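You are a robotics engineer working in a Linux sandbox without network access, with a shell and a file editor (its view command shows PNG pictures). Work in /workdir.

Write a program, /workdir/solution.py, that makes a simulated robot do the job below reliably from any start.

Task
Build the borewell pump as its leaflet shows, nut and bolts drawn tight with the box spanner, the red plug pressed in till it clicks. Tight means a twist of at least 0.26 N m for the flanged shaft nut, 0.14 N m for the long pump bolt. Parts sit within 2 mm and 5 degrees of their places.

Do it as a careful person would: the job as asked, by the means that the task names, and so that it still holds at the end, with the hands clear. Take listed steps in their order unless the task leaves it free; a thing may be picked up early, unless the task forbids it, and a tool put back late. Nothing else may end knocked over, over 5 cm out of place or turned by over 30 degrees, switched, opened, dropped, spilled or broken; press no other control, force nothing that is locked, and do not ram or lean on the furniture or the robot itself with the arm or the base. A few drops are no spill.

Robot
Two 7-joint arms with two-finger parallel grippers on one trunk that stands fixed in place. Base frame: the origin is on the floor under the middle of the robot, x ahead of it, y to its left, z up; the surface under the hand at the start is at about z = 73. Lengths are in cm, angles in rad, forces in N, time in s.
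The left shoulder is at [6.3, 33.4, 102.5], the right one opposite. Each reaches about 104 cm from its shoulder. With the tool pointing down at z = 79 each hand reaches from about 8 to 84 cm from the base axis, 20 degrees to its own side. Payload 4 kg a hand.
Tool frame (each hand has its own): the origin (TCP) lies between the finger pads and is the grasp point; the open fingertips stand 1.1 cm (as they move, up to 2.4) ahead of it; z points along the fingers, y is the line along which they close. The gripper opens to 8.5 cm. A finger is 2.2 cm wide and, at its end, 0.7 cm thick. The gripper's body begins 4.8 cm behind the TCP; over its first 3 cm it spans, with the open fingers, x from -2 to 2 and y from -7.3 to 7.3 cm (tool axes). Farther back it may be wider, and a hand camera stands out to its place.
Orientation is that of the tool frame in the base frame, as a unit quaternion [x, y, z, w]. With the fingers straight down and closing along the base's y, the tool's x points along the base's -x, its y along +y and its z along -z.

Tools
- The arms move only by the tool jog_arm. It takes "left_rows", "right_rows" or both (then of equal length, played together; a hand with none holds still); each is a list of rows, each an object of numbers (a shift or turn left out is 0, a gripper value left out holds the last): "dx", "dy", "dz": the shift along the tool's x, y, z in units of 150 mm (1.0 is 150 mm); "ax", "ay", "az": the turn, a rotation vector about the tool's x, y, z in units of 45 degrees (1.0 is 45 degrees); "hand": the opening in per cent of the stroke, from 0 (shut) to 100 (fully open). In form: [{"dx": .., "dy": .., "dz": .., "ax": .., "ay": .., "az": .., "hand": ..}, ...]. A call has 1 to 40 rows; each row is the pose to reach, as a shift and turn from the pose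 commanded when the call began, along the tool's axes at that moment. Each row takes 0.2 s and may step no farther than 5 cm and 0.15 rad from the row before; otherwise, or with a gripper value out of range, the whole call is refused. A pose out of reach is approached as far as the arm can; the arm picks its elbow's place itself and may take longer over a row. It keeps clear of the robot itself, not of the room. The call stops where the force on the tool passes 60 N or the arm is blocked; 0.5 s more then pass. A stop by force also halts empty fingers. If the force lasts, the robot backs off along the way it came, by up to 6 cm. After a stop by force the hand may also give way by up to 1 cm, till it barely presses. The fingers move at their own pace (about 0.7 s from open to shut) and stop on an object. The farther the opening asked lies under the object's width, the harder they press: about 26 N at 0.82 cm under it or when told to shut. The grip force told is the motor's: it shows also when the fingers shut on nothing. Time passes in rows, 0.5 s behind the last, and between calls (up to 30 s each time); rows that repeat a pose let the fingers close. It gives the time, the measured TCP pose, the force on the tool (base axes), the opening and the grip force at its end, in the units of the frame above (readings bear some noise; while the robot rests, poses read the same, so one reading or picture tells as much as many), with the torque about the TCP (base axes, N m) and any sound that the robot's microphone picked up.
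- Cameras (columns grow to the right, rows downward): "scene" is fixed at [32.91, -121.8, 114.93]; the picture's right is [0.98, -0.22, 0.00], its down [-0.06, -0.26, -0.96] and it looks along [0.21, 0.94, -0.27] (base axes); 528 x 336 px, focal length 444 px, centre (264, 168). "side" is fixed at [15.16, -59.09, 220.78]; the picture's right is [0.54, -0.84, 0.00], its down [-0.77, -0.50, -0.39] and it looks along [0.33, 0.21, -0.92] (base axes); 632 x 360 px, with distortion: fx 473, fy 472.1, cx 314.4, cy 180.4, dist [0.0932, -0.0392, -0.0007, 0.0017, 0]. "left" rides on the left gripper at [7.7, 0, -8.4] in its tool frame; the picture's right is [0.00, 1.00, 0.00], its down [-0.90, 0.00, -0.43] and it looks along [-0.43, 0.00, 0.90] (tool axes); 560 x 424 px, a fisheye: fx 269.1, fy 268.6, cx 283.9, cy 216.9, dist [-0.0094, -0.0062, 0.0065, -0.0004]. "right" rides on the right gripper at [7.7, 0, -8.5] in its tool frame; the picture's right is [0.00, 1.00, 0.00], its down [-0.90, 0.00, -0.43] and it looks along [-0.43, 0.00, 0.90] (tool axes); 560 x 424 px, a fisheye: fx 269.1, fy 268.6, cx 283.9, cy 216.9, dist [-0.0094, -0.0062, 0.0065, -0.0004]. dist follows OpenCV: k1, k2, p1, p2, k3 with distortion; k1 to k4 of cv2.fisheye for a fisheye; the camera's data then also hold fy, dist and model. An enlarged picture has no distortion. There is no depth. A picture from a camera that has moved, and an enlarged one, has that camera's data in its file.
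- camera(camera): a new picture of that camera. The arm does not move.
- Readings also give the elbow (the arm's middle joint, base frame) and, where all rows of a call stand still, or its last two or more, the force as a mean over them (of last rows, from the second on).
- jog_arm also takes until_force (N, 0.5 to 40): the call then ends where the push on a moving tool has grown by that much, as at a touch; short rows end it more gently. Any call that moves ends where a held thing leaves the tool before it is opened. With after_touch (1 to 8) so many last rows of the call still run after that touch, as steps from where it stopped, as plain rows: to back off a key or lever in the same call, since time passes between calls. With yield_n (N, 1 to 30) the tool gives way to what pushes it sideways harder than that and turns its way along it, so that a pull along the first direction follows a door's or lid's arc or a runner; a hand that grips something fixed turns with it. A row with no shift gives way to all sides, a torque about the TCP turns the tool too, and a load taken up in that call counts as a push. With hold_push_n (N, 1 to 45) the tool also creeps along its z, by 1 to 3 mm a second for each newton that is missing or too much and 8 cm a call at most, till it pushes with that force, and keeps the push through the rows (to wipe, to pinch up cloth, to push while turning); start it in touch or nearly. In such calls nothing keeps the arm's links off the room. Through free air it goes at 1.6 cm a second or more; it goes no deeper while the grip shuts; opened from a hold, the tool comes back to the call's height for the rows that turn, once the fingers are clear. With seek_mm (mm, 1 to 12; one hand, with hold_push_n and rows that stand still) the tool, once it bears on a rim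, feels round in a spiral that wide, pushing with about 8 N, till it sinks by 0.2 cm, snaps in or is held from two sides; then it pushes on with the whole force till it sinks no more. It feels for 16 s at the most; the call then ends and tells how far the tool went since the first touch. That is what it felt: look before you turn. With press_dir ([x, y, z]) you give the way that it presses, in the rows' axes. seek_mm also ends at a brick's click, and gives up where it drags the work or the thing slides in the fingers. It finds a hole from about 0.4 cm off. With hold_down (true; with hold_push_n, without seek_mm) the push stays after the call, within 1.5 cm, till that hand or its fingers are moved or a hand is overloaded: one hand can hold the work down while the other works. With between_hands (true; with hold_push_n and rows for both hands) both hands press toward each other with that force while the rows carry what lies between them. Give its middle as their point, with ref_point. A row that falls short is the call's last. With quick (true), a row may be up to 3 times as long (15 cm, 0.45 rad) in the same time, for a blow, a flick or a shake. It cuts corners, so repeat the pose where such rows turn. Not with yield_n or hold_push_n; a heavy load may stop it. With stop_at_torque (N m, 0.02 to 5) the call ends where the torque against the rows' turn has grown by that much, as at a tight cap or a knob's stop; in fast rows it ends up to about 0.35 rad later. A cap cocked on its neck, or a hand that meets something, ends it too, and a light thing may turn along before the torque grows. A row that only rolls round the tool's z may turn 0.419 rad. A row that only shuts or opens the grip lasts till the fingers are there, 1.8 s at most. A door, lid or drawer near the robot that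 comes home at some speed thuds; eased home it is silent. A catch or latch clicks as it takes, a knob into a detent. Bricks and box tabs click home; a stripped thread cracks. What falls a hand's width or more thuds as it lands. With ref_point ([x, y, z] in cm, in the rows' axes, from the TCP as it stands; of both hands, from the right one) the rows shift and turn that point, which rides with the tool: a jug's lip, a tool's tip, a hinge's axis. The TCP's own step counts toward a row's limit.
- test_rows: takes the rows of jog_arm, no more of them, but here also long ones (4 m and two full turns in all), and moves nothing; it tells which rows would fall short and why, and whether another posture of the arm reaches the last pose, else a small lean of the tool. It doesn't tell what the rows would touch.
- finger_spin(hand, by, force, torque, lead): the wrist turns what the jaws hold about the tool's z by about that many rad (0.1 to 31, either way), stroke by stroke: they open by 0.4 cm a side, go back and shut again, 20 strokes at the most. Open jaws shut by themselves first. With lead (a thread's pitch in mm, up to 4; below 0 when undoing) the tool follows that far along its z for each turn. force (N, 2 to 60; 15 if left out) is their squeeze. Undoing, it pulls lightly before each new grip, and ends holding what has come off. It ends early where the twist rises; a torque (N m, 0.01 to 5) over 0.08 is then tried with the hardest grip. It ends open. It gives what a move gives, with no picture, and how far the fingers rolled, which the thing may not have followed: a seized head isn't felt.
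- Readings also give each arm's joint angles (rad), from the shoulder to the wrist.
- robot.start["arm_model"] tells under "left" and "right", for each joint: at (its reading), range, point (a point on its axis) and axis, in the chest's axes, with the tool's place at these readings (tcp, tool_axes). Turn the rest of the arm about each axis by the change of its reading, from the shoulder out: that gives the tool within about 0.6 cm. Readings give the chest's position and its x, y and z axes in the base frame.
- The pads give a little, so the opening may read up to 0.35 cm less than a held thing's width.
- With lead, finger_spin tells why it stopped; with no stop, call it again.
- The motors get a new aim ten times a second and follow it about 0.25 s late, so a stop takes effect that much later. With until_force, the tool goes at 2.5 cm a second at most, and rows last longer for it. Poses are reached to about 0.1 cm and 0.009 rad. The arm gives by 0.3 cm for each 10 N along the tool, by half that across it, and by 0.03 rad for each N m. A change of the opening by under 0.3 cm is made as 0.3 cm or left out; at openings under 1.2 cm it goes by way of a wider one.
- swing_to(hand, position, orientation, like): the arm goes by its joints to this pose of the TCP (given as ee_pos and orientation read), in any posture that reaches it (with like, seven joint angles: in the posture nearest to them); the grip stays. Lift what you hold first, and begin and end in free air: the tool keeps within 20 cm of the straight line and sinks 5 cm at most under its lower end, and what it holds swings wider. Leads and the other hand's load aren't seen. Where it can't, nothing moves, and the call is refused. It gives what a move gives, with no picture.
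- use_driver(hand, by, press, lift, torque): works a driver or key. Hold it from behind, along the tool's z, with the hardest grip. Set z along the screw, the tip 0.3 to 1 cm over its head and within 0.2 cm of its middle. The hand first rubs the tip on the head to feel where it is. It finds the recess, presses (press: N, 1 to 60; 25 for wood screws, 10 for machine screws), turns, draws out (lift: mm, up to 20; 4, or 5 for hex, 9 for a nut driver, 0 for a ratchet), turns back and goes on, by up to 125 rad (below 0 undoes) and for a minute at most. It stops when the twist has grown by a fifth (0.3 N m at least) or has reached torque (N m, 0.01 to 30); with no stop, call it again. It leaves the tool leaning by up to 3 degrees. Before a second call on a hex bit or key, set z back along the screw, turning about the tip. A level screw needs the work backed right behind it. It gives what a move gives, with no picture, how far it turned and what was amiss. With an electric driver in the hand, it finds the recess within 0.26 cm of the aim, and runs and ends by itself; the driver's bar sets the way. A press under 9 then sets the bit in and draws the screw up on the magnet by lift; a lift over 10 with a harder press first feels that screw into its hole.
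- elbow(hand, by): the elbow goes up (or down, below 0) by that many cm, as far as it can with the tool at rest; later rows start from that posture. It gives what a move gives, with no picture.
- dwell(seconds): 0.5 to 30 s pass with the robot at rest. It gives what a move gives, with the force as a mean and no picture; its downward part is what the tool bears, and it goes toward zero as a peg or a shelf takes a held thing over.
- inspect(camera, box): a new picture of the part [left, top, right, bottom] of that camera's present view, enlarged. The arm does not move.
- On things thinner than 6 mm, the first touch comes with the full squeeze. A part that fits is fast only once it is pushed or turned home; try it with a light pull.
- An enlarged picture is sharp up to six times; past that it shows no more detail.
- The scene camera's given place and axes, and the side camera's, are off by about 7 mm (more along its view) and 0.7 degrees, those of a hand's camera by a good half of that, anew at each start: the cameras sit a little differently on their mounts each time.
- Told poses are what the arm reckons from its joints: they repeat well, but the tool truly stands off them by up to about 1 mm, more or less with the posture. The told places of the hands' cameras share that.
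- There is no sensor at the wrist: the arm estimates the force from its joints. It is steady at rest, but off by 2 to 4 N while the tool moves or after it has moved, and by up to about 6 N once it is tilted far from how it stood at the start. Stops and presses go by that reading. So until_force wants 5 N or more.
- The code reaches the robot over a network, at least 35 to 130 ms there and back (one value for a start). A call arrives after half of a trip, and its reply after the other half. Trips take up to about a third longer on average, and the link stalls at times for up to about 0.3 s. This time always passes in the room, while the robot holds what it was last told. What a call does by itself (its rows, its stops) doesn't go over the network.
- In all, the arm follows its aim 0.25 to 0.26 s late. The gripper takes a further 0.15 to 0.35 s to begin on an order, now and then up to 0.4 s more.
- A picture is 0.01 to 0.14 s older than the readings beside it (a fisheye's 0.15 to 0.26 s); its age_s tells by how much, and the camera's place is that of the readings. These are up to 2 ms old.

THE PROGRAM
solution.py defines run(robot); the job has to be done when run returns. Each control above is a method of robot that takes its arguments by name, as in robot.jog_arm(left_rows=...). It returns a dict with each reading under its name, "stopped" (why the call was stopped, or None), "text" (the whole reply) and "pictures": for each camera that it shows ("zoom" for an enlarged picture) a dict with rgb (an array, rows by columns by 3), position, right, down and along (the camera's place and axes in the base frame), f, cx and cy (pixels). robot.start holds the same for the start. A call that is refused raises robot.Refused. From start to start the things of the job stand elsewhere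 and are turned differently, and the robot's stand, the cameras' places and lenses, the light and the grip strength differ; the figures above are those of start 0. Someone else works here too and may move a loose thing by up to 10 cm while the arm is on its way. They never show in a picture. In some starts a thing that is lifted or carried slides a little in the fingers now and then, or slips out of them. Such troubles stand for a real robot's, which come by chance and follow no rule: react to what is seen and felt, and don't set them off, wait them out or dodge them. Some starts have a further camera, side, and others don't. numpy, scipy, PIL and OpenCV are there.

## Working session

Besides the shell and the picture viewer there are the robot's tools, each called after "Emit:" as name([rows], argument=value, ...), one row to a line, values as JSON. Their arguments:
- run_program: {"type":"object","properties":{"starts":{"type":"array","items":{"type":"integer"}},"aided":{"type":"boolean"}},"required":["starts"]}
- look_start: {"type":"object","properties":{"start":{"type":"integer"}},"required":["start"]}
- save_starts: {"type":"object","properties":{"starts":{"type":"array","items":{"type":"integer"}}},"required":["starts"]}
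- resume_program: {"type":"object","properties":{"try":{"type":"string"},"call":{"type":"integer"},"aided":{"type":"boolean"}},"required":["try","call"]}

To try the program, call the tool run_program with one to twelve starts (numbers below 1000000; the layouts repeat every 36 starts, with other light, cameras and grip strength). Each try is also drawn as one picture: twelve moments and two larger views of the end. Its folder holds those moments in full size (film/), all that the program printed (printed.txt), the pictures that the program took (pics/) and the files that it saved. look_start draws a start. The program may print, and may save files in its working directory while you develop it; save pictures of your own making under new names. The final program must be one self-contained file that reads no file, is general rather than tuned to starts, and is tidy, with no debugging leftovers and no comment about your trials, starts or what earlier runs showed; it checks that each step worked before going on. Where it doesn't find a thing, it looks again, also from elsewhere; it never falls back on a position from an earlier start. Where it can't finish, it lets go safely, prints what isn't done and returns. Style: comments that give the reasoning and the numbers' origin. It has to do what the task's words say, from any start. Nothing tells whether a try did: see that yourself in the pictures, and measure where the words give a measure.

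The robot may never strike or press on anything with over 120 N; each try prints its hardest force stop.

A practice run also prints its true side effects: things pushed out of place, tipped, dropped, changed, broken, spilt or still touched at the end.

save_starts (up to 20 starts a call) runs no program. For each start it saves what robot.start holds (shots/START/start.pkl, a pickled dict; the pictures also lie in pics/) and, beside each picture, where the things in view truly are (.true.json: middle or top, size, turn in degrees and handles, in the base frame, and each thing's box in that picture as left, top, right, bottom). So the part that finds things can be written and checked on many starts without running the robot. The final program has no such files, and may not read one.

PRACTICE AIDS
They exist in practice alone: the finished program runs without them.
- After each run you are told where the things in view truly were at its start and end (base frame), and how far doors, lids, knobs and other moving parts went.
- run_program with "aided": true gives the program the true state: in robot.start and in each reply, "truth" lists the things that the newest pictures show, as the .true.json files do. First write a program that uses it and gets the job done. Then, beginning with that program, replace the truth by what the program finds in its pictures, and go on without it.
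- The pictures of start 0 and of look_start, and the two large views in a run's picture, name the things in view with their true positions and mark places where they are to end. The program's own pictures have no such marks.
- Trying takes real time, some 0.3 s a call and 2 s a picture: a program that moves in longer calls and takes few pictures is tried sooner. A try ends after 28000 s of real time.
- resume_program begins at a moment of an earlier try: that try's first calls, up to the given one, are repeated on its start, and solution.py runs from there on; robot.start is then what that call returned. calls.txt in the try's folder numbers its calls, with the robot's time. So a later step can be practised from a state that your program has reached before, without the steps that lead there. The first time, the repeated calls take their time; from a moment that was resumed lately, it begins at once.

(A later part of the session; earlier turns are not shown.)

```bash
cd /workdir && cat src/b_vision.py src/d_hand.py
```

```text
# ---------------------------------------------------------------- fitting shapes to pictures

DARK = 25  # Grey levels added before colours are compared by ratio, to drown the grain of dark areas.
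FAINT = 0.035  # A relative colour step of this size is as likely grain or wood as a part's edge.


class Shape:
    """The edges of a thing in its own frame, and the solids that hide them from a camera."""

    def __init__(self, gap=0.12):
        self.gap = gap
        # Per edge point: its place, the edge's direction, and a place just off the surface.
        self.pts, self.tan, self.off = np.zeros((3, 0, 3))
        self.solids, self.boxes, self.walls, self.lumps = [], [], [], []

    def add(self, pts, tan, out):
        self.pts, self.tan = np.vstack([self.pts, pts]), np.vstack([self.tan, tan])
        self.off = np.vstack([self.off, pts + 0.035 * out])
        return self

    def ring(self, r, z, at=(0, 0), out=(1, 1)):
        a = np.linspace(0, 2 * math.pi, int(np.clip(6.3 * r / self.gap, 20, 90)), endpoint=False)
        radial = np.c_[np.cos(a), np.sin(a), 0 * a]
        return self.add(np.r_[at, z] + r * radial, np.cross(UP, radial), out[0] * radial + out[1] * UP)

    def line(self, a, b, out):
        n = int(np.clip(np.linalg.norm(np.subtract(b, a)) / self.gap, 4, 30))
        pts = a + np.outer(np.arange(1, n + 1) / (n + 1), np.subtract(b, a))
        return self.add(pts, np.tile(unit(np.subtract(b, a)), (n, 1)), np.array(out))

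    def loop(self, corners, out=(1, 1)):
        """A level polygon, its corners given counter-clockwise."""
        for a, b in zip(corners, np.roll(corners, -1, axis=0)):
            self.line(a, b, out[0] * np.cross(unit(b - a), UP) + out[1] * UP)
        return self

    def hexagon(self, flats, z, at=(0, 0), phase=0.0, out=(1, 1)):
        return self.loop(hex_corners(flats, z, at, phase), out)

    def solid(self, profile, at=(0, 0)):
        """A turned body from its (radius, height) outline, rastered at 0.1 mm."""
        outline = np.array([corner[:2] for corner in profile], float)
        low = outline[:, 1].min() - 0.01
        cells = np.round((outline - [0, low]) * 100).astype(np.int32)
        grid = np.zeros((cells[:, 1].max() + 2, cells[:, 0].max() + 2), np.uint8)
        self.solids.append((cv2.fillPoly(grid, [cells], 1) > 0, low, at))
        return self

    def turned(self, profile, at=(0, 0)):
        """A turned body, outlined counter-clockwise. Each corner gives a ring (bar those with a
        third entry, which hardly show), and each outer wall a silhouette."""
        outline = np.array([corner[:2] for corner in profile], float)
        sides = unit(outline - np.roll(outline, 1, axis=0))
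        for i, (r, z) in enumerate(outline):
            run = sides[i] + sides[(i + 1) % len(sides)]
            if r > 0 and len(profile[i]) == 2:
                self.ring(r, z, at, (run[1], -run[0]))
            if r == outline[i - 1, 0] > 0 and z - outline[i - 1, 1] > 0.45:
                self.walls.append((r, outline[i - 1, 1], z, at))
        return self.solid(profile, at)

    def block(self, low, high):
        """A box, by the edges of its top."""
        (x0, y0, _), (x1, y1, z) = low, high
        self.boxes.append((np.array(low), np.array(high)))
        return self.loop(np.array([(x0, y0, z), (x1, y0, z), (x1, y1, z), (x0, y1, z)]))

    def lump(self, middle, half, bevel):
        """A box with bevelled edges, of which only the outline shows."""
        signs = np.stack(np.meshgrid(*[(-1, 1)] * 3), -1).reshape(-1, 1, 3)
        self.lumps.append((middle + signs * (np.array(half) - bevel * (1 - np.eye(3)))).reshape(-1, 3))
        self.boxes.append((np.subtract(middle, half) + bevel / 2 + 0.02, np.add(middle, half) - bevel / 2 - 0.02))
        return self

    def stacked(self, other, z):
        """Adds another shape, raised by z."""
        up = z * UP
        self.pts, self.off = np.vstack([self.pts, other.pts + up]), np.vstack([self.off, other.off + up])
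        self.tan = np.vstack([self.tan, other.tan])
        self.solids += [(grid, low + z, at) for grid, low, at in other.solids]
        self.walls += [(r, z0 + z, z1 + z, at) for r, z0, z1, at in other.walls]
        return self

    def edges(self, eye):
        """The edge points and their directions that can be seen from `eye` (own frame)."""
        pts, tan, off = [self.pts], [self.tan], [self.off]
        for r, z0, z1, at in self.walls:
            out = eye[:2] - at
            if np.linalg.norm(out) > 1.5 * r:
                z = np.linspace(z0, z1, int(np.clip((z1 - z0) / self.gap, 4, 60)))[1:-1]
                for side in (-1, 1):
                    radial = level(math.atan2(out[1], out[0]) + side * math.acos(r / np.linalg.norm(out)))
                    pts.append(np.r_[at, 0] + r * radial + np.outer(z, UP))
                    tan.append(np.tile(UP, (len(z), 1)))
                    off.append(pts[-1] + 0.035 * radial)
        for corners in self.lumps:
            rays = (corners - eye) @ swing_onto(UP, unit(corners.mean(0) - eye))
            rim = corners[cv2.convexHull(np.float32(rays[:, :2] / rays[:, 2:]), returnPoints=False).ravel()]
            for a, b in zip(rim, np.roll(rim, 1, axis=0)):
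                pts.append(np.linspace(a, b, int(np.linalg.norm(b - a) / self.gap) + 2)[1:-1])
                tan.append(np.tile(unit(b - a), (len(pts[-1]), 1)))
                off.append(pts[-1])
        seen = ~self.hides(np.vstack(off), eye)
        return np.vstack(pts)[seen], np.vstack(tan)[seen]

    def hides(self, pts, eye):
        steps = np.r_[np.arange(0.05, 2.5, 0.07), np.arange(2.5, 15, 0.25)].astype(np.float32)
        x, y, z = (pts.T.astype(np.float32)[..., None]
                   + unit(eye - pts).T.astype(np.float32)[..., None] * steps)
        hidden = np.zeros(len(pts), bool)
        for grid, low, at in self.solids:
            col = np.minimum(np.hypot(x - at[0], y - at[1]) * 100 + 0.5, grid.shape[1] - 1)
            row = np.clip((z - low) * 100 + 0.5, 0, grid.shape[0] - 1)
            hidden |= grid[row.astype(np.int32), col.astype(np.int32)].any(1)
        for low, high in self.boxes:
            hidden |= crosses_box(pts, eye, low, high)
        return hidden


def hex_corners(flats, z, at=(0, 0), phase=0.0):
    a = phase + np.arange(6) * math.pi / 3
    r = flats / math.sqrt(3)
    return np.c_[at[0] + r * np.cos(a), at[1] + r * np.sin(a), z + 0 * a]


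def crosses_box(pts, eye, low, high):
    d = eye - pts
    d = np.where(np.abs(d) < 1e-9, 1e-9, d)
    a, b = (low - pts) / d, (high - pts) / d
    return np.maximum(np.minimum(a, b).max(1), 0) < np.minimum(np.maximum(a, b).min(1), 1)


def gripper_boxes(opening):
    """Boxes in the tool frame round the pads, their links and the body, which block the view."""
    h, tip = opening / 2, fingertip(opening)
    boxes = [((-2, -7.5, -15), (2, 7.5, -4.7))]
    for half, y0, y1, z0, z1 in ((1.17, h - 0.05, h + 1.4, tip - 3.9, tip + 0.07),
                                 (2.0, min(h, 0.5 * h + 0.3), h + 3.4, -4.8, tip - 3.7)):
        boxes += [((-half, y0, z0), (half, y1, z1)), ((-half, -y1, z0), (half, -y0, z1))]
    return np.array(boxes, float)


class View:
    """One picture of a hand camera. `fix` is how the camera truly sits against its told pose."""

    def __init__(self, picture, fix=None, tool=None, opening=8.5):
        self.rgb = np.asarray(picture['rgb'])
        axes = np.column_stack([picture['right'], picture['down'], picture['along']])
        self.told = Pose(picture['position'], Rotation.from_matrix(axes).as_matrix())
        self.cam = self.told if fix is None else self.told @ fix
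        self.f = np.array([picture['f'], picture.get('fy', picture['f'])], float)
        # The told centre counts from the corner of the first pixel, arrays from its middle.
        self.centre = np.array([picture['cx'], picture['cy']], float) - 0.5
        self.dist = picture['dist'] if picture.get('model') == 'fisheye' else None
        self.tool, self.opening, self.screen = tool, opening, None  # A screen is a shape and pose in the way.
        self.size = np.array(self.rgb.shape[1::-1])
        self.soft, self.fields = {}, {}

    def project(self, pts, cam=None):
        x = (cam or self.cam).inv()(pts)
        if self.dist is None:
            return x[..., :2] / np.maximum(x[..., 2:], 0.1) * self.f + self.centre
        r = np.hypot(x[..., 0], x[..., 1]) + 1e-9
        t = np.arctan2(r, x[..., 2])
        t = t * (1 + sum(k * t ** (2 * i + 2) for i, k in enumerate(self.dist)))
        return x[..., :2] * (t / r)[..., None] * self.f + self.centre

    def scale(self, point):
        """Pixels per cm at a point."""
        d = self.cam.inv()(point)
        return self.f[0] / max(d[2] if self.dist is None else np.linalg.norm(d), 1.0)

    def shows(self, pts):
        uv = self.project(pts)
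        seen = ((uv > 4) & (uv < self.size - 5)).all(1)
        if self.tool is not None:
            back = self.tool.inv()
            for low, high in gripper_boxes(self.opening):
                seen &= ~crosses_box(back(pts), back(self.cam.p), low, high)
        if self.screen is not None:
            shape, pose = self.screen
            seen &= ~shape.hides(pose.inv()(pts), pose.inv()(self.cam.p))
        return seen

    def smooth(self, blur):
        if blur not in self.soft:
            self.soft[blur] = cv2.GaussianBlur(self.rgb.astype(np.float32), (0, 0), blur) + DARK
        return self.soft[blur]

    def edge_points(self, shape, pose):
        pts, tan = shape.edges(pose.inv()(self.cam.p))
        seen = self.shows(pose(pts))
        return pts[seen], tan[seen]

    def normals(self, pose, pts, tan):
        uv = self.project(pose(pts))
        along = unit(self.project(pose(pts + 0.01 * tan)) - uv)
        return uv, np.c_[-along[:, 1], along[:, 0]]

    def contrast(self, uv, normal, offsets, blur):
        """The colour step across each model edge at the given offsets from it, as a share of
        the brightness there, so that an edge counts the same in dim and in bright light."""
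        along = np.c_[normal[:, 1], -normal[:, 0]]
        sides = []
        for side in (-0.6 * blur, 0.6 * blur):
            at = uv[:, None] + normal[:, None] * (offsets + side)[:, None]
            sides.append(sum(cv2.remap(self.smooth(blur), np.float32(at + along[:, None] * slide * blur),
                                       None, cv2.INTER_LINEAR, borderMode=cv2.BORDER_REPLICATE)
                             for slide in (-1.5, 0, 1.5)))
        return np.linalg.norm((sides[1] - sides[0]) / sides[0].mean(1, keepdims=True), axis=2)

    def match(self, uv, normal, reach, blur):
        """For each model edge point the offset to the likeliest picture edge, and its weight."""
        step = max(0.5, reach / 10)
        offsets = np.arange(-round(reach / step) - 1, round(reach / step) + 2) * step
        c = self.contrast(uv, normal, offsets, blur)
        a, b, d = c[:, :-2], c[:, 1:-1], c[:, 2:]
        firm = b ** 2 / (b ** 2 + FAINT ** 2)
        merit = ((b >= a) & (b > d)) * firm * b ** 0.3 * np.exp(-(offsets[1:-1] / reach) ** 2 * 1.5)
        pick = np.arange(len(uv)), merit.argmax(1)
        between = 0.5 * (a - d)[pick] / np.minimum((a - 2 * b + d)[pick], -1e-9)
        return offsets[1:-1][pick[1]] + np.clip(between, -0.5, 0.5) * step, firm[pick] * (merit[pick] > 0)


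def edge_field(image, blur):
    """Per pixel a complex number: its size (0 to 1) tells how sure an edge is there, its angle is
    twice that of the edge's normal. A strong edge counts little more than a clear one."""
    gx, gy = (cv2.Sobel(np.log(image), cv2.CV_32F, *d) * (0.15 * blur) for d in ((1, 0), (0, 1)))
    size = np.sqrt((gx * gx + gy * gy).sum(2)) + 1e-9
    return ((gx + 1j * gy) ** 2).sum(2) / size / (size + 3 * FAINT)


def slide(view, shape, pose, span, free):
    """Slides the shape's outline over the picture by up to `span` cm, along the directions in
    the columns of `free`; gives the best score and pose."""
    pts, tan = view.edge_points(shape, pose)
    if len(pts) < 15:
        return 0.0, pose
    keep = np.linspace(0, len(pts) - 1, min(len(pts), 260)).astype(int)
    uv, normal = view.normals(pose, pts[keep], tan[keep])
    middle = pose(pts.mean(0))
    scale = view.scale(middle)
    step = max(1.0, 0.035 * scale, span * scale / 30)
    blur = max(1.0, round(1.6 * step) / 2)
    if blur not in view.fields:
        view.fields[blur] = np.pad(edge_field(view.smooth(blur), blur), 1)
    n = int(span * scale / step) + 1
    grid = np.stack(np.meshgrid(*[np.arange(-n, n + 1) * step] * 2), -1).reshape(-1, 2)
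    at = np.clip(np.rint(uv[:, None] + grid + 1).astype(np.int32), 0, view.size + 1)
    agree = (view.fields[blur][at[..., 1], at[..., 0]] * ((normal @ [1, -1j]) ** 2)[:, None]).real
    score = np.maximum(agree, -0.1).mean(0)
    slope = (view.project(middle + 0.001 * free.T) - view.project(middle)).T * 1000
    return score.max(), pose.moved(free @ np.linalg.pinv(slope) @ grid[score.argmax()])


class Fit:
    """A fitted pose. `score` is the share of the model's visible edges that the picture shows;
    `cov` is the covariance of its shift and turn in the base axes."""

    def __init__(self, pose, score=0.0, cov=None):
        self.pose, self.score, self.cov = pose, score, cov


def leeway(shift, turn, axes=np.eye(3)):
    """How far a pose may be off, in cm along and degrees about the given axes, as a 6 x 6 root
    of its covariance. 0 holds that freedom fast."""
    return np.kron(np.eye(2), axes) * np.r_[np.ones(3) * shift, np.ones(3) * turn * DEG]


def refine(views, shape, pose, spread, start=0.08):
    """Draws the shape's edges onto those of the pictures by weighted Gauss-Newton steps.
    `start` is the distance in cm from which edges are first drawn in."""
    total = np.zeros(6)
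    for stage, reach_cm in enumerate((start, start * 0.7, 0.045, 0.03, 0.02, 0.02)):
        if stage % 2 == 0:
            seen = [view.edge_points(shape, pose) for view in views]
        rows, misses, weights, gates = [], [], [], []
        for view, (pts, tan) in zip(views, seen):
            if len(pts) < 15:
                continue
            world = pose(pts)
            reach = max(1.6, reach_cm * view.scale(world.mean(0)))
            uv, normal = view.normals(pose, pts, tan)
            miss, weight = view.match(uv, normal, reach, max(1.0, round(reach / 2.5) / 2))
            slope = np.stack([((view.project(world + 0.01 * e) - uv) * normal).sum(1) * 100
                              for e in np.eye(3)], 1)
            rows.append(np.c_[slope, np.cross(world - pose.p, slope)])
            misses.append(miss)
            weights.append(weight)
            gates.append(np.full(len(pts), reach / 2.5))
        if not rows:
            return Fit(pose)
        J, miss, weight, gate = np.vstack(rows) @ spread, *map(np.concatenate, (misses, weights, gates))
        step = np.zeros(6)
        for _ in range(4):
            # Neighbouring points err together, so about ten count as one reading.
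            w = weight / (1 + ((miss - J @ step) / gate) ** 2) / gate ** 2 / 10
            information = J.T @ (J * w[:, None]) + np.eye(6)
            step = np.linalg.solve(information, J.T @ (w * miss) - total)
        total += step
        pose = pose.nudged(spread @ step)
    score = (weight * np.exp(-((miss - J @ step) / (1.6 * gate)) ** 2)).mean()
    return Fit(pose, float(score), spread @ np.linalg.solve(information, spread.T))


def locate(view, shape, guesses, span, spread, keep=2):
    """The best fit near any of the guessed poses, each searched `span` cm around."""
    found = sorted((slide(view, shape, pose, span, spread[:3, :3]) for pose in guesses), key=lambda pair: -pair[0])
    return max((refine([view], shape, pose, spread) for _, pose in found[:keep]), key=lambda fit: fit.score)


# ---------------------------------------------------------------- one arm

UPPER_ARM, FOREARM, WRIST = 42.07, 31.43, 30.95  # Link lengths of the arm model; the last ends at the TCP.
STROKE = 8.5
PLUMB = 25.5 * DEG  # With the fingers leaning this much, the hand's camera looks straight down.


class Hand:
    """An arm with its gripper and camera. `pose` is where the tool was last sent or seen: rows
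    are reckoned from it, so that the noise of the readings stays out of the moves."""

    def __init__(self, robot, side):
        self.robot, self.side = robot, side
        self.read(robot.start)
        self.pose = self.measured
        self.lens = View(robot.start['pictures'][side])
        self.mounts = [self.measured.inv() @ self.lens.told]
        self.fix = Pose([0, 0, 0])
        chest = Pose(robot.start['chest position'], np.transpose(robot.start['chest axes']))
        self.shoulder = chest(robot.start['arm_model'][side]['point'][1])
        self.inward = -np.sign(self.shoulder[1])  # Headings grow toward the other arm by this sign.

    def read(self, reply):
        def own(key):
            return np.array(reply[f'{self.side}_{key}'], float)
        self.reply = reply
        self.measured = Pose(own('ee_pos'), Rotation.from_quat(own('orientation')).as_matrix())
        self.force, self.torque, self.joints = own('force'), own('wrist_torque'), own('joint angles')
        self.width = float(own('gripper_width'))
        return reply

    @property
    def mount(self):
        """The camera's told pose in the tool frame, as a mean over all pictures so far."""
        first = self.mounts[0]
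        return first.nudged(np.median([mount.beyond(first) for mount in self.mounts], axis=0))

    def bearing(self, point):
        return math.atan2(point[1] - self.shoulder[1], point[0] - self.shoulder[0])

    def heading(self, pose):
        """The way that the camera's side faces, within half a turn of straight out from the
        shoulder; the wrist's dead zone lies at that half turn."""
        out = self.bearing(pose.p)
        return out + wrap(math.atan2(pose.R[0, 1], -pose.R[1, 1]) - out)

    def bend(self, pose):
        """How far the wrist bends at this pose with the elbow up; None if it is out of reach."""
        span = pose.p - WRIST * pose.R[:, 2] - self.shoulder
        d = np.linalg.norm(span)
        if not 27 < d < UPPER_ARM + FOREARM - 0.9:  # Near full stretch the arm gets inexact.
            return None
        along = (UPPER_ARM ** 2 - FOREARM ** 2 + d * d) / (2 * d)
        elbow = span * along / d + math.sqrt(UPPER_ARM ** 2 - along ** 2) * unit(UP - span * span[2] / d ** 2)
        bend = math.acos(np.clip(unit(span - elbow) @ pose.R[:, 2], -1, 1))
        return bend if bend < 1.95 else None  # The joint ends at 2.04 rad.

    def glide(self, start, goal, step, turn=0.13):
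        """Poses from start to goal, at most `step` cm and `turn` rad apart."""
        swivel = self.heading(goal) - self.heading(start)
        rest = Rotation.from_matrix(start.R.T @ about_z(-swivel) @ goal.R).as_rotvec()
        n = max(1, math.ceil(max(np.linalg.norm(goal.p - start.p) / step,
                                 (abs(swivel) + np.linalg.norm(rest)) / turn)))
        return [Pose(start.p + t * (goal.p - start.p), about_z(t * swivel) @ start.R @ spin(t * rest))
                for t in np.arange(1, n + 1) / n]

    def rows(self, poses, opening=None):
        rows = []
        for pose in poses:
            by = (self.pose.inv() @ pose).beyond(Pose([0, 0, 0])) / np.repeat([15, 45 * DEG], 3)
            rows.append(dict(zip(('dx', 'dy', 'dz', 'ax', 'ay', 'az'), by.tolist())))
            if opening is not None:
                rows[-1]['hand'] = float(np.clip(100 * opening / STROKE, 0, 100))
        return {self.side + '_rows': rows}

    def follow(self, poses, opening=None, **options):
        """Plays the poses as rows; False if the arm was stopped or fell short."""
        for i in range(0, len(poses), 40):
            reply = self.read(self.robot.jog_arm(**self.rows(poses[i:i + 40], opening), **options))
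            self.pose = poses[i:i + 40][-1]
            off = self.measured.beyond(self.pose)
            if reply['stopped'] or np.linalg.norm(off[:3]) > 0.6 or np.linalg.norm(off[3:]) > 0.04:
                self.pose = self.measured
                return False
        return True

    def move(self, goal, step=2.0, **options):
        return self.follow(self.glide(self.pose, goal, step), **options)

    def shift(self, by, step=1.0, **options):
        return self.move(self.pose.moved(by), step, **options)

    def grip(self, opening):
        self.follow([self.pose], opening)
        return self.width

    def swing(self, goal):
        """Goes by the joints into the elbow-up posture, in which the wrist is far from its limits."""
        like = [-self.bearing(goal.p), 0.3, 0, 1.8, 0, 0.8, 0]
        self.read(self.robot.swing_to(hand=self.side, position=goal.p.tolist(), like=like,
                                      orientation=Rotation.from_matrix(goal.R).as_quat().tolist()))
        self.pose = self.measured

    def aimed(self, eye, heading, lean=PLUMB):
        """The tool pose that puts the camera at `eye`."""
        R = hand_axes(heading, lean)
        return Pose(eye - R @ self.mount.p, R)

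    def look(self, point=None, radius=0.0):
        """A picture, enlarged to `radius` cm around a point if one is given."""
        # Pictures lag by up to 0.26 s, so the arm has to have been at rest for that long.
        self.read(self.robot.dwell(seconds=0.5))
        if point is None:
            picture = self.robot.camera(camera=self.side)['pictures'][self.side]
        else:
            camera = self.pose @ self.mount @ self.fix
            size = self.lens.size
            half = self.lens.f[0] * radius / max(np.linalg.norm(point - camera.p), radius)
            half = int(np.clip(half, 40, size[1] // 2))
            u, v = np.clip(self.lens.project(point, camera), half, size - half).astype(int).tolist()
            reply = self.robot.inspect(camera=self.side, box=[u - half, v - half, u + half, v + half])
            picture = reply['pictures']['zoom']
        view = View(picture, self.fix, opening=self.width)
        self.mounts.append(self.measured.inv() @ view.told)
        self.pose = view.tool = view.told @ self.mount.inv()
        return view
```

```bash
cd /workdir && cat src/e_calib.py src/f_survey.py src/g_room.py
```

```text
def calibrate(hand, base, travel):
    """Finds how the hand's camera truly sits, from views of the base with the hand turned and
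    leaned in several ways: only the true mount makes them all agree. Gives the base's pose."""
    views = []
    for turn, lean in ((60, 25), (90, 0), (30, 48), (0, 25), (-35, 25), (-60, 48), (-70, 25), (-90, 0), (0, 0)):
        R = hand_axes(hand.bearing(base.p) + turn * DEG * hand.inward, lean * DEG)
        camera = R @ hand.mount.R
        tool = Pose(base.p + 5 * UP - 27 * camera[:, 2] - R @ hand.mount.p, R)
        if hand.bend(tool) is not None:
            travel(tool)
            views.append(hand.look(base.p + 5 * UP, 8.5))
    for span, loose in ((2.0, 0.6), (0.3, 0.3)):
        fits = []
        for view in views:
            view.cam = view.told @ hand.fix
            guesses = [base.moved(k * loose * unit(view.cam.p - base.p)) for k in range(-3, 4)]
            fit = locate(view, BASE.shape, guesses, span, leeway(loose, 1.0), 3)
            if fit.score > 0.4:
                # The told pose of the tool is itself off by some 0.5 mm and 0.07 degrees.
                noise = fit.cov + leeway(0.05, 0.07) ** 2
                fits.append((view.told, view.cam.inv() @ fit.pose, np.linalg.inv(np.linalg.cholesky(noise))))
        if len(fits) < 4:
            raise Trouble('the base does not show clearly enough to set the camera by')

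        def unpack(x):
            return Pose(x[:3], spin(x[3:6])), Pose(base.p + x[6:9], about_z(base.yaw + x[9]))

        def misfit(x):
            fix, pose = unpack(x)
            prior = x[:6] / np.repeat([0.6, 0.6 * DEG], 3)  # How far the cameras are said to be off.
            return np.concatenate([prior] + [white @ (told @ fix @ seen).beyond(pose) for told, seen, white in fits])

        hand.fix, base = unpack(least_squares(misfit, np.zeros(10), loss='soft_l1', f_scale=2).x)
    return base


# ---------------------------------------------------------------- finding things by their colour

GRAIN = 0.2  # cm per cell of the maps.


class Survey:
    """Maps of the table from a round of pictures, out to the reach of the arm."""

    def __init__(self, views, table):
        self.views, self.table = views, table
        self.cells = np.dstack(np.meshgrid(np.arange(15, 97, GRAIN), np.arange(-95, 40, GRAIN), 0.0))
        self.open = [np.ones(view.rgb.shape[:2], np.float32) for view in views]
        self.tints = []
        for view in views:
            log = np.log(view.smooth(0.6))
            tint = np.dstack([log[..., 0] - log[..., 1], log[..., 2] - log[..., 1], log[..., 1]])
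            uv, weight = self.lookup(view, table)
            under = cv2.remap(tint, uv, None, cv2.INTER_LINEAR)
            self.tints.append(tint - np.median(under[weight > 0.1], axis=0))  # Most of it is bare table.
        # How unlike the table each pixel is: wood varies far more in brightness than in hue.
        self.odd = [np.linalg.norm(tint / np.float32([0.03, 0.04, 0.3]), axis=2) for tint in self.tints]
        # Things are sought only on the table top: within the hull of the widest stretch of wood.
        wood = np.uint8(self.mosaic([np.float32(odd < 3) for odd in self.odd], table) > 0.6)
        stretches, _ = cv2.findContours(cv2.erode(wood, None, iterations=4), cv2.RETR_EXTERNAL, cv2.CHAIN_APPROX_NONE)
        self.free = cv2.fillConvexPoly(0 * wood, cv2.convexHull(max(stretches, key=cv2.contourArea)), 1) > 0

    def lookup(self, view, z):
        """The pixel of each cell at height z, and how well the view shows it."""
        places = self.cells[2::5, 2::5] + z * UP
        flat = places.reshape(-1, 3)
        weight = view.shows(flat) * np.clip(1 - np.hypot(*(flat - view.cam.p)[:, :2].T) / 42, 0, 1) ** 2
        return [cv2.resize(np.float32(a), self.cells.shape[1::-1])
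                for a in (view.project(places), cv2.erode(weight.reshape(places.shape[:2]), None))]

    def mosaic(self, images, z):
        total, weights = 0, 1e-4
        for view, image, unhidden in zip(self.views, images, self.open):
            uv, weight = self.lookup(view, z)
            weight *= cv2.remap(unhidden, uv, None, cv2.INTER_LINEAR)
            total, weights = total + weight * cv2.remap(image, uv, None, cv2.INTER_LINEAR), weights + weight
        return total / weights

    def likeness(self, colour, z):
        """Per cell, the share of the pictures in which it has this colour rather than the table's."""
        spread = np.float32(np.abs(colour) * 0.15 + [0.035, 0.035, 0.22])
        owns = [np.linalg.norm((tint - np.float32(colour)) / spread, axis=2) for tint in self.tints]
        return self.mosaic([np.clip((odd - own) / 1.5, 0, 1) * np.clip(3.2 - own, 0, 1)
                            for odd, own in zip(self.odd, owns)], z)

    def claim(self, thing):
        """Marks a thing as explained: nothing else is sought where it stands, nor in its pixels."""
        for pose, bulk in thing.blocks:
            self.free &= outside(pose.inv()(self.cells), bulk) > 0.4
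            foot = pose(outline(bulk, 0.3))
            foot = np.vstack(np.linspace(foot, np.roll(foot, 1, axis=0), 8))  # The lens bends long sides.
            for view, unhidden in zip(self.views, self.open):
                uv = view.project(np.vstack([foot, foot + (bulk[3] + 0.2) * pose.R[:, 2]]))
                cv2.fillConvexPoly(unhidden, cv2.convexHull(np.int32(np.rint(uv))), 0)

    def sightings(self, kind, count=1, lift=0.0, least=0.2):
        """The best places where the kind's colour fills its outline and bare wood surrounds it."""
        like = self.likeness(kind.colour, self.table + lift + kind.face) * self.free
        around = like + 0.5 * self.mosaic([np.clip(odd - 2.5, 0, 1) for odd in self.odd], self.table) * self.free
        half = int((math.hypot(*kind.bulk[:2]) + kind.radius + 2.5) / GRAIN)
        grid = np.dstack(np.meshgrid(*[np.arange(-half, half + 1) * GRAIN] * 2, 0.0))
        yaws = np.arange(-45 * DEG, kind.period - 45 * DEG, 4 * DEG) if kind.bulk[1] else [0.0]
        scores = []
        for yaw in yaws:
            local = grid @ about_z(yaw)
            out = outside(local, kind.bulk)
            inside, band = out <= 0, (out > 0.7) & (out < 2.2)
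            if kind is LEAFLET:  # Only its foot is sought; the rest of the board rises behind that.
                band &= local[..., 0] < kind.bulk[0]
            scores.append(cv2.filter2D(like, -1, inside / inside.sum()) - cv2.filter2D(around, -1, band / band.sum()))
        best, found = np.max(scores, axis=0), []
        while len(found) < count and best.max() > least:
            cell = np.unravel_index(best.argmax(), best.shape)
            yaw = yaws[np.argmax([score[cell] for score in scores])]
            found.append(Pose(self.cells[cell] + (self.table + lift) * UP, about_z(yaw)))
            found[-1].score = best.max()
            best[outside(found[-1].inv()(self.cells), kind.bulk) < kind.radius + 1] = -1
        return found

    def fixture(self, kind):
        """A big thing that stays put: found by its colour, then set right by its edges."""
        for pose in self.sightings(kind):
            fits = [refine(self.views, kind.shape, pose @ Pose([0, y, 0]), leeway([1, 1, 0], [0, 0, 4]), 0.6)
                    for y in (-0.8, 0, 0.8)]
            best = max(fits, key=lambda fit: fit.score).pose
            return Thing(kind, refine(self.views, kind.shape, best, leeway([1, 1, 0], [0, 0, 4]), 0.3).pose)
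        raise Trouble(f'the {kind.name} is nowhere to be seen')


# ---------------------------------------------------------------- keeping clear of things

def skin(low, high, gap):
    """Points on the faces of a box."""
    ticks = [np.linspace(a, b, int((b - a) / gap) + 2) for a, b in zip(low, high)]
    grid = np.stack(np.meshgrid(*ticks), -1).reshape(-1, 3)
    return grid[((grid == low) | (grid == high)).any(1)]


def hand_skin(opening):
    """Points on the hand, in the tool frame: finger, links and palm, then cameras and wrist."""
    h, tip = opening / 2, fingertip(opening)
    crank = 0.58 - math.asin((h - 0.56) / 5.715)  # The outer link runs from the finger's heel to a crank.
    link = np.linspace((0, h + 2.57, tip - 5.3), (0, 3.06 + 3.17 * math.cos(crank), -9 + 3.17 * math.sin(crank)), 6)
    half = np.vstack([skin((-1.1, h, tip - 0.7), (1.1, h + 0.7, tip), 0.4),
                      skin((-1.1, h, tip - 3.8), (1.1, h + 1.3, tip - 0.7), 0.6),
                      skin((-1.4, h, tip - 5.5), (1.4, h + 3.2, tip - 3.8), 0.8),
                      *[skin(joint - (1.1, 1.8, 0.8), joint + (1.1, 0.8, 0.8), 1.2) for joint in link],
                      skin((-2, 0, -10), (2, 4.3, -4.8), 1.0), skin((-6, 0, -12.5), (-3.5, 2.5, -7.8), 1.3),
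                      skin((3.5, 0, -12.8), (10.5, 1.9, -7.6), 1.3), skin((3.5, 0, -17.5), (8.7, 5.2, -12.8), 1.3)])
    wrist = [outline((0, 0, 4.8)) - z * UP for z in np.arange(9.5, WRIST + 5, 1.3)]
    return np.vstack([half, half * [1, -1, 1], *wrist])


class Room:
    """The things on the table. All of them stand on it, so a map of heights tells what is free."""
    CORNER, CELLS = np.array([-10.0, -130.0]), (1100, 750)

    def __init__(self):
        self.table = 73.0  # As told; the base's measured place replaces it.
        self.things = []

    def heights(self, margin, floor=0.0, but=None):
        """The map, with each thing grown by a margin and nothing lower than `floor` over the table."""
        tops = np.full(self.CELLS, self.table + floor, np.float32)
        blocks = [(pose([0, 0, bulk[3]])[2] + margin, pose, bulk)
                  for thing in self.things if thing is not but for pose, bulk in thing.blocks]
        for top, pose, bulk in sorted(blocks, key=lambda block: block[0]):
            if top > self.table + floor:
                foot = outline(bulk, margin)
                cells = (pose(np.vstack([foot, foot + bulk[3] * UP]))[:, :2] - self.CORNER) / GRAIN
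                cv2.fillConvexPoly(tops, cv2.convexHull(np.int32(np.rint(cells))), float(top))
        return tops

    def shortfall(self, tops, points):
        """By how much the points have to rise to clear the map."""
        col, row = np.clip(np.rint((points[:, :2] - self.CORNER) / GRAIN), 0, np.array(self.CELLS[::-1]) - 1).astype(int).T
        return (tops[row, col] - points[:, 2]).max()
```

```bash
cd /workdir && cat src/h_fitter.py
```

```text
# ---------------------------------------------------------------- finding, fetching and placing

SEEN = 0.4  # Fits that score less than this are not trusted: true ones reach 0.55 to 0.8.
HOVER = 6.0  # The hand looks at a thing from this far over its grasp.
# Where the camera goes for a round of pictures, as bearing (degrees) and distance from the shoulder.
STATIONS = ((0, 48), (22, 66), (45, 45), (-10, 32), (-38, 52), (-20, 68), (3, 68))
EASY = 60 * DEG  # Turned so far from straight out, a leaning hand keeps the wrist clear of its limits.


class Fitter:
    """The right arm at work; only it reaches over the pump with the fingers down."""

    def __init__(self, robot):
        self.robot, self.hand, self.room = robot, Hand(robot, 'right'), Room()
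        self.load = None  # What the fingers hold, with its pose in the tool frame.
        self.wanted = [VALVE, *[BOWL] * 4, HEAD, *[IMPELLER] * 4, POPPET, PLUG, WASHER, SLEEVE, NUT]
        self.pump = base_shape()  # Grows with each part that is fitted.
        self.top = STUD
        self.base = self.rack = None

    # ------------------------------------------------------------ moving about

    def body(self, pose, points):
        """The given points of the tool, and the underside of the forearm, at this pose."""
        wrist = pose.p - WRIST * pose.R[:, 2]
        line = wrist + np.outer(np.arange(0, FOREARM, 1.2), unit(self.hand.shoulder - wrist))
        across = unit(np.cross(self.hand.shoulder - wrist, UP))
        return np.vstack([pose(points)] + [line + 4 * side * across - 5.5 * UP for side in (-1, 0, 1)])

    def route(self, start, goal, opening, load):
        """Poses from start to goal that keep 1.5 cm from everything, and pass over the tallest
        loose part anywhere, since these may have been moved. None if the arm cannot get there."""
        points = hand_skin(opening)
        if load is not None:
            points = np.vstack([points, load.pose(outline((*load.kind.bulk[:2], load.kind.radius)))])
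        tops = self.room.heights(1.5, HEAD.height + 1.2)
        line = [start] + self.hand.glide(start, goal, 2.0)
        need = np.array([pose.p[2] + self.room.shortfall(tops, self.body(pose, points)) for pose in line])
        if load is None:
            need = np.maximum(need, [pose.p[2] for pose in line])
        else:  # A load stays as low as it may, so that it has not far to fall.
            need = np.maximum(need, min(start.p[2], goal.p[2]))
        need = np.maximum(need, np.maximum(np.r_[need[1:], 0], np.r_[0, need[:-1]]))
        need[0], need[-1] = max(need[0], start.p[2]), max(need[-1], goal.p[2])
        need = np.minimum(np.maximum.accumulate(need), np.maximum.accumulate(need[::-1])[::-1])
        stops = [start] + [pose.moved((z - pose.p[2]) * UP) for pose, z in zip(line, need)] + [goal]
        if any(self.hand.bend(pose) is None for pose in stops[1:]):
            return None
        # The repeated poses at both ends let the lagging arm finish rising before it sets off.
        return [pose for a, b in zip(stops, stops[1:])
                for pose in self.hand.glide(a, b, 2.5) + [b] * (a is start or b is stops[-2])]

    def travel(self, goal, opening=None):
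        widest = max(self.hand.width, opening or 0)
        poses = self.route(self.hand.pose, goal, widest, self.load)
        if poses is None:
            raise Trouble('there is no clear way for the hand')
        if not self.hand.follow(poses, opening):
            raise Trouble(f'the arm was held up on its way ({self.hand.reply["stopped"]})')

    def station(self, bearing, distance, height=35.0):
        eye = self.hand.shoulder + distance * level(bearing * DEG)
        return self.hand.aimed(np.r_[eye[:2], self.room.table + height], bearing * DEG + EASY)

    def tour(self):
        views = []
        for station in STATIONS:
            self.travel(self.station(*station), STROKE)
            views.append(self.hand.look())
        return views

    # ------------------------------------------------------------ finding things

    def set_up(self):
        """Parks the left arm, finds what is fixed to the table and sets the camera by the base."""
        left = Hand(self.robot, 'left')
        left.move(Pose(left.shoulder + [36, 9, 10], left.pose.R), 4)
        self.hand.swing(self.station(0, 50, 42))
        views = self.tour()
        survey = Survey(views, self.room.table)
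        self.room.things = [survey.fixture(kind) for kind in (BASE, LEAFLET)]
        self.base = calibrate(self.hand, self.room.things[0].pose, self.travel)
        self.room.table = self.base.p[2]
        for view in views:
            view.cam = view.told @ self.hand.fix
        survey = Survey(views, self.room.table)
        self.room.things = [Thing(BASE, self.base), survey.fixture(LEAFLET)]
        for thing in self.room.things:
            survey.claim(thing)
        rack = survey.fixture(RACK)
        handles = survey.sightings(SPANNER, lift=0.4, least=0.1)
        survey.claim(rack)
        tray = survey.fixture(TRAY)
        washers = survey.sightings(WASHER, lift=1.5)
        if not handles or not washers:
            raise Trouble('the spanner or the washer is nowhere to be seen')
        # Rack and tray look alike from both ends; the spanner and the washer tell which is which.
        for thing, mark, end in ((rack, handles[0], -1), (tray, washers[0], 1)):
            if thing.pose.inv()(mark.p)[1] * end < 0:
                thing.pose = thing.pose @ Pose([0, 0, 0], about_z(math.pi))
        self.rack = rack.pose
        self.room.things += [rack, tray, Thing(SPANNER, handles[0], True), Thing(WASHER, washers[0], True),
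                             Thing(NUT, tray.pose @ Pose([0, -2.5, 1.2]), True)]
        self.room.things += [Thing(BOLT, rack.pose @ Pose([0, y, 0.4]), True) for y in (1.7, 6.2)]
        self.take_stock(survey)

    def take_stock(self, survey, refuted=()):
        """Finds the parts that lie on the table, bar at places where a close look has found none."""
        self.room.things = [thing for thing in self.room.things
                            if not (thing.loose and thing.pose.p[2] < self.room.table + 0.2)]
        for thing in self.room.things:
            survey.claim(thing)
        for kind in dict.fromkeys(self.wanted):
            missing = self.wanted.count(kind) - len(self.spare(kind))
            wrong = [thing.pose.p for thing in refuted if thing.kind is kind]
            found = survey.sightings(kind, missing + len(wrong)) if missing else []
            found = [pose for pose in found if all(np.linalg.norm(pose.p - p) > 1 for p in wrong)]
            for pose in found[:missing]:
                self.room.things.append(Thing(kind, pose, True))
                survey.claim(self.room.things[-1])

    def spare(self, kind):
        return [thing for thing in self.room.things if thing.kind is kind and thing.loose]

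    def examine(self, thing):
        """Measures a thing from close by; False if it is not there."""
        kind, pose = thing.kind, thing.pose
        view = self.hand.look(pose([0, 0, kind.face]), max(kind.bulk[:2]) + kind.radius + 1.5)
        view.screen = RACK.shape, self.rack
        turns = np.arange(-30, 30, 10) * DEG if kind.period else [0]
        fit = locate(view, kind.shape, [pose @ Pose([0, 0, 0], about_z(turn)) for turn in turns], 1.2,
                     leeway([0.3, 0.3, 0.1], [0, 0, 8 if kind.period else 0]), len(turns))
        if fit.score > SEEN:
            thing.pose = fit.pose
        return fit.score > SEEN

    # ------------------------------------------------------------ taking things

    def grasp_at(self, thing, heading, lean):
        """The tool pose whose pads take the thing, their lowest corners at its `floor` height."""
        R = swing_onto(UP, thing.pose.R[:, 2]) @ hand_axes(heading, lean)
        back = np.clip(1.3 * math.sin(lean), -0.65, 0.65)  # Leaning pads hold more of a low wall near their lower edge.
        point = thing.pose([0, 0, thing.kind.floor + (1.1 - abs(back)) * abs(math.sin(lean))])
        return Pose(point - R @ [-back, 0, fingertip(thing.kind.width)], R)

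    def awkward(self, pose):
        """A cost for the arm's posture at a pose; infinite out of reach."""
        bend = self.hand.bend(pose)
        if bend is None:
            return math.inf
        turn = self.hand.heading(pose) - self.hand.bearing(pose.p)
        return abs(turn - EASY) + 5 * max(0.4 - bend, 0) + 10 * max(abs(turn) - 95 * DEG, 0)

    def delivery(self, held, target, period):
        """The easiest tool pose that brings a held thing to its target, or to one that looks the same."""
        poses = [target @ Pose([0, 0, 0], about_z(turn)) @ held.inv()
                 for turn in np.arange(0, 2 * math.pi - 0.01, period or 5 * DEG)]
        return min(poses, key=self.awkward)

    def plan_grasp(self, thing, leans, target):
        """The best clear grasp from which the thing can be brought to the target, and the opening."""
        kind = thing.kind
        opening = kind.width + 1.6
        points = np.vstack([hand_skin(opening), hand_skin(kind.width)])
        maps = [self.room.heights(margin, -0.6, thing) for margin in (0.15, 0.5, 1.0, 2.0)]
        bearing = self.hand.bearing(thing.pose.p)
        if kind in (NUT, BOLT, SPANNER):  # The pads go on two flats.
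            headings = thing.pose.yaw + np.arange(0, 6.2, kind.period)
        else:
            headings = bearing + np.arange(-90, 91, 10) * DEG
        plans = []
        for rank, lean in enumerate(leans):
            for heading in headings:
                grasp = self.grasp_at(thing, heading, lean * DEG)
                cost = self.awkward(grasp) + self.awkward(grasp.moved(HOVER * UP))
                if cost < math.inf:
                    tight = sum(self.room.shortfall(tops, self.body(grasp, points)) > 0 for tops in maps)
                    if tight < len(maps):
                        plans.append((cost / 2 + 0.5 * rank + 0.4 * tight ** 2, grasp))
        if kind is HEAD:
            plans = [(cost + self.awkward(self.delivery(grasp.inv() @ thing.pose, target, kind.period)), grasp)
                     for cost, grasp in plans]
        for _, grasp in sorted(plans, key=lambda plan: plan[0]):
            load = Thing(kind, grasp.inv() @ thing.pose)
            above = self.delivery(load.pose, target, kind.period)
            if self.route(grasp, above, opening, load) and self.route(self.hand.pose, grasp.moved(HOVER * UP), STROKE, None):
                return grasp, opening
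        raise Trouble(f'the {kind.name} cannot be reached')

    def fetch(self, kind, leans, target):
        """Finds a part of this kind and takes hold of it."""
        hand, refuted = self.hand, []
        for attempt in range(6):
            spare = self.spare(kind)
            if not spare:
                self.take_stock(Survey(self.tour(), self.room.table), refuted)
                continue
            thing = min(spare, key=lambda thing: np.linalg.norm(thing.pose.p - hand.shoulder))
            grasp, opening = self.plan_grasp(thing, leans, target)
            self.travel(grasp.moved(HOVER * UP), opening)
            if not self.examine(thing):
                self.room.things.remove(thing)
                refuted.append(thing)
                self.take_stock(Survey(self.tour(), self.room.table), refuted)
                continue
            grasp, opening = self.plan_grasp(thing, leans, target)
            self.travel(grasp.moved(HOVER * UP), opening)
            if hand.move(grasp, 0.5, until_force=10) and abs(hand.grip(max(kind.width - 0.9, 0)) - kind.width) < 0.3:
                pose = hand.pose.inv() @ thing.pose
                self.load = Thing(kind, pose.moved(-pose([0, 0, kind.floor]) * [0, 1, 0]))  # The jaws centre it.
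                self.room.things.remove(thing)
                return
            hand.grip(opening)
            hand.shift(HOVER * UP)
        raise Trouble(f'the {kind.name} could not be found and taken')

    # ------------------------------------------------------------ putting parts on the pump

    def sight(self, target):
        """Holds the load just short of the pump's top and measures both in one picture, in which
        the camera's own errors drop out. Gives the target as that picture has it."""
        hand, load = self.hand, self.load
        over = self.delivery(load.pose, target.moved((self.base.p[2] + self.top + 0.8 - target.p[2]) * UP), load.kind.period)
        back = (load.kind.radius + 1.2) * level(hand.heading(over))
        self.travel(over.moved(-back))
        pose = hand.pose @ load.pose
        view = hand.look(pose.p + 0.3 * back, max(load.kind.bulk[:2]) + load.kind.radius + 2.0)
        axes = about_z(hand.heading(hand.pose))
        spread = leeway([0.4, 0.1, 0.3], [2, 5, 5 if load.kind.period else 0], axes)
        # It may have slid down between the pads.
        fit = locate(view, load.kind.shape, [pose.moved(-slid * UP) for slid in (1.05, 0.7, 0, 0.35, -0.35)], 0.6, spread)
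        if fit.score < SEEN:
            raise Trouble(f'the {load.kind.name} does not show in the fingers')
        load.pose = hand.pose.inv() @ fit.pose
        view.screen = load.kind.shape, fit.pose
        pump = locate(view, self.pump, [self.base], 0.3, leeway(0.1, 0))
        return target.moved(pump.pose.p - self.base.p)

    def upright(self, target):
        """The tool pose that puts the load at the target with the least turn about its axis."""
        pose, period = self.hand.pose @ self.load.pose, self.load.kind.period
        turn = (target.inv() @ Pose(pose.p, swing_onto(pose.R[:, 2], UP) @ pose.R)).yaw
        if period:
            turn -= wrap(turn, period)
        return target @ Pose([0, 0, 0], about_z(turn)) @ self.load.pose.inv()

    def check(self, kind, target):
        """Measures a part on the pump from a slant, where its height shows as a shift."""
        hand = self.hand
        heading = hand.bearing(target.p) + EASY
        middle = target([0, 0, kind.face])
        self.travel(hand.aimed(middle + 17 * UP - 10 * level(heading), heading, 30 * DEG))
        view = hand.look(middle, max(kind.bulk[:2]) + max(kind.radius, 2.5) + 1.5)
        view.screen = kind.shape, target
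        pump = locate(view, self.pump, [self.base], 0.3, leeway(0.1, 0)).pose
        target = target.moved(pump.p - self.base.p)
        view.screen = self.pump, pump
        fit = locate(view, kind.shape, [target.moved(high * UP) for high in (0.8, 0, 0.4)], 0.1,
                     leeway([0.05, 0.05, 0.2], [1.5, 1.5, 3 if kind.period else 0]), 3)
        return fit

    def stack(self, kind, seat, drop=0.1, leans=(30, 35, 40, 45, 50)):
        """Fits a part whose underside belongs `seat` over the table; it is let go `drop` above that."""
        hand = self.hand
        place = self.base @ Pose([0, 0, seat])
        self.fetch(kind, leans, self.base @ Pose([0, 0, self.top + 0.8]))
        goal = self.upright(self.sight(place).moved(drop * UP))
        hand.move(goal.moved((hand.pose.p[2] - goal.p[2]) * UP), 1.0)
        if not hand.move(goal, 0.3, until_force=10):
            raise Trouble(f'the {kind.name} does not go down')
        hand.grip(kind.width + (0.5 if kind is WASHER else 1.0))
        self.load = None
        self.wanted.remove(kind)
        self.pump.stacked(kind.shape, seat)
        self.top = max(self.top, seat + kind.height)
        self.room.things.append(Thing(kind, place))
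        self.check(kind, place)
```

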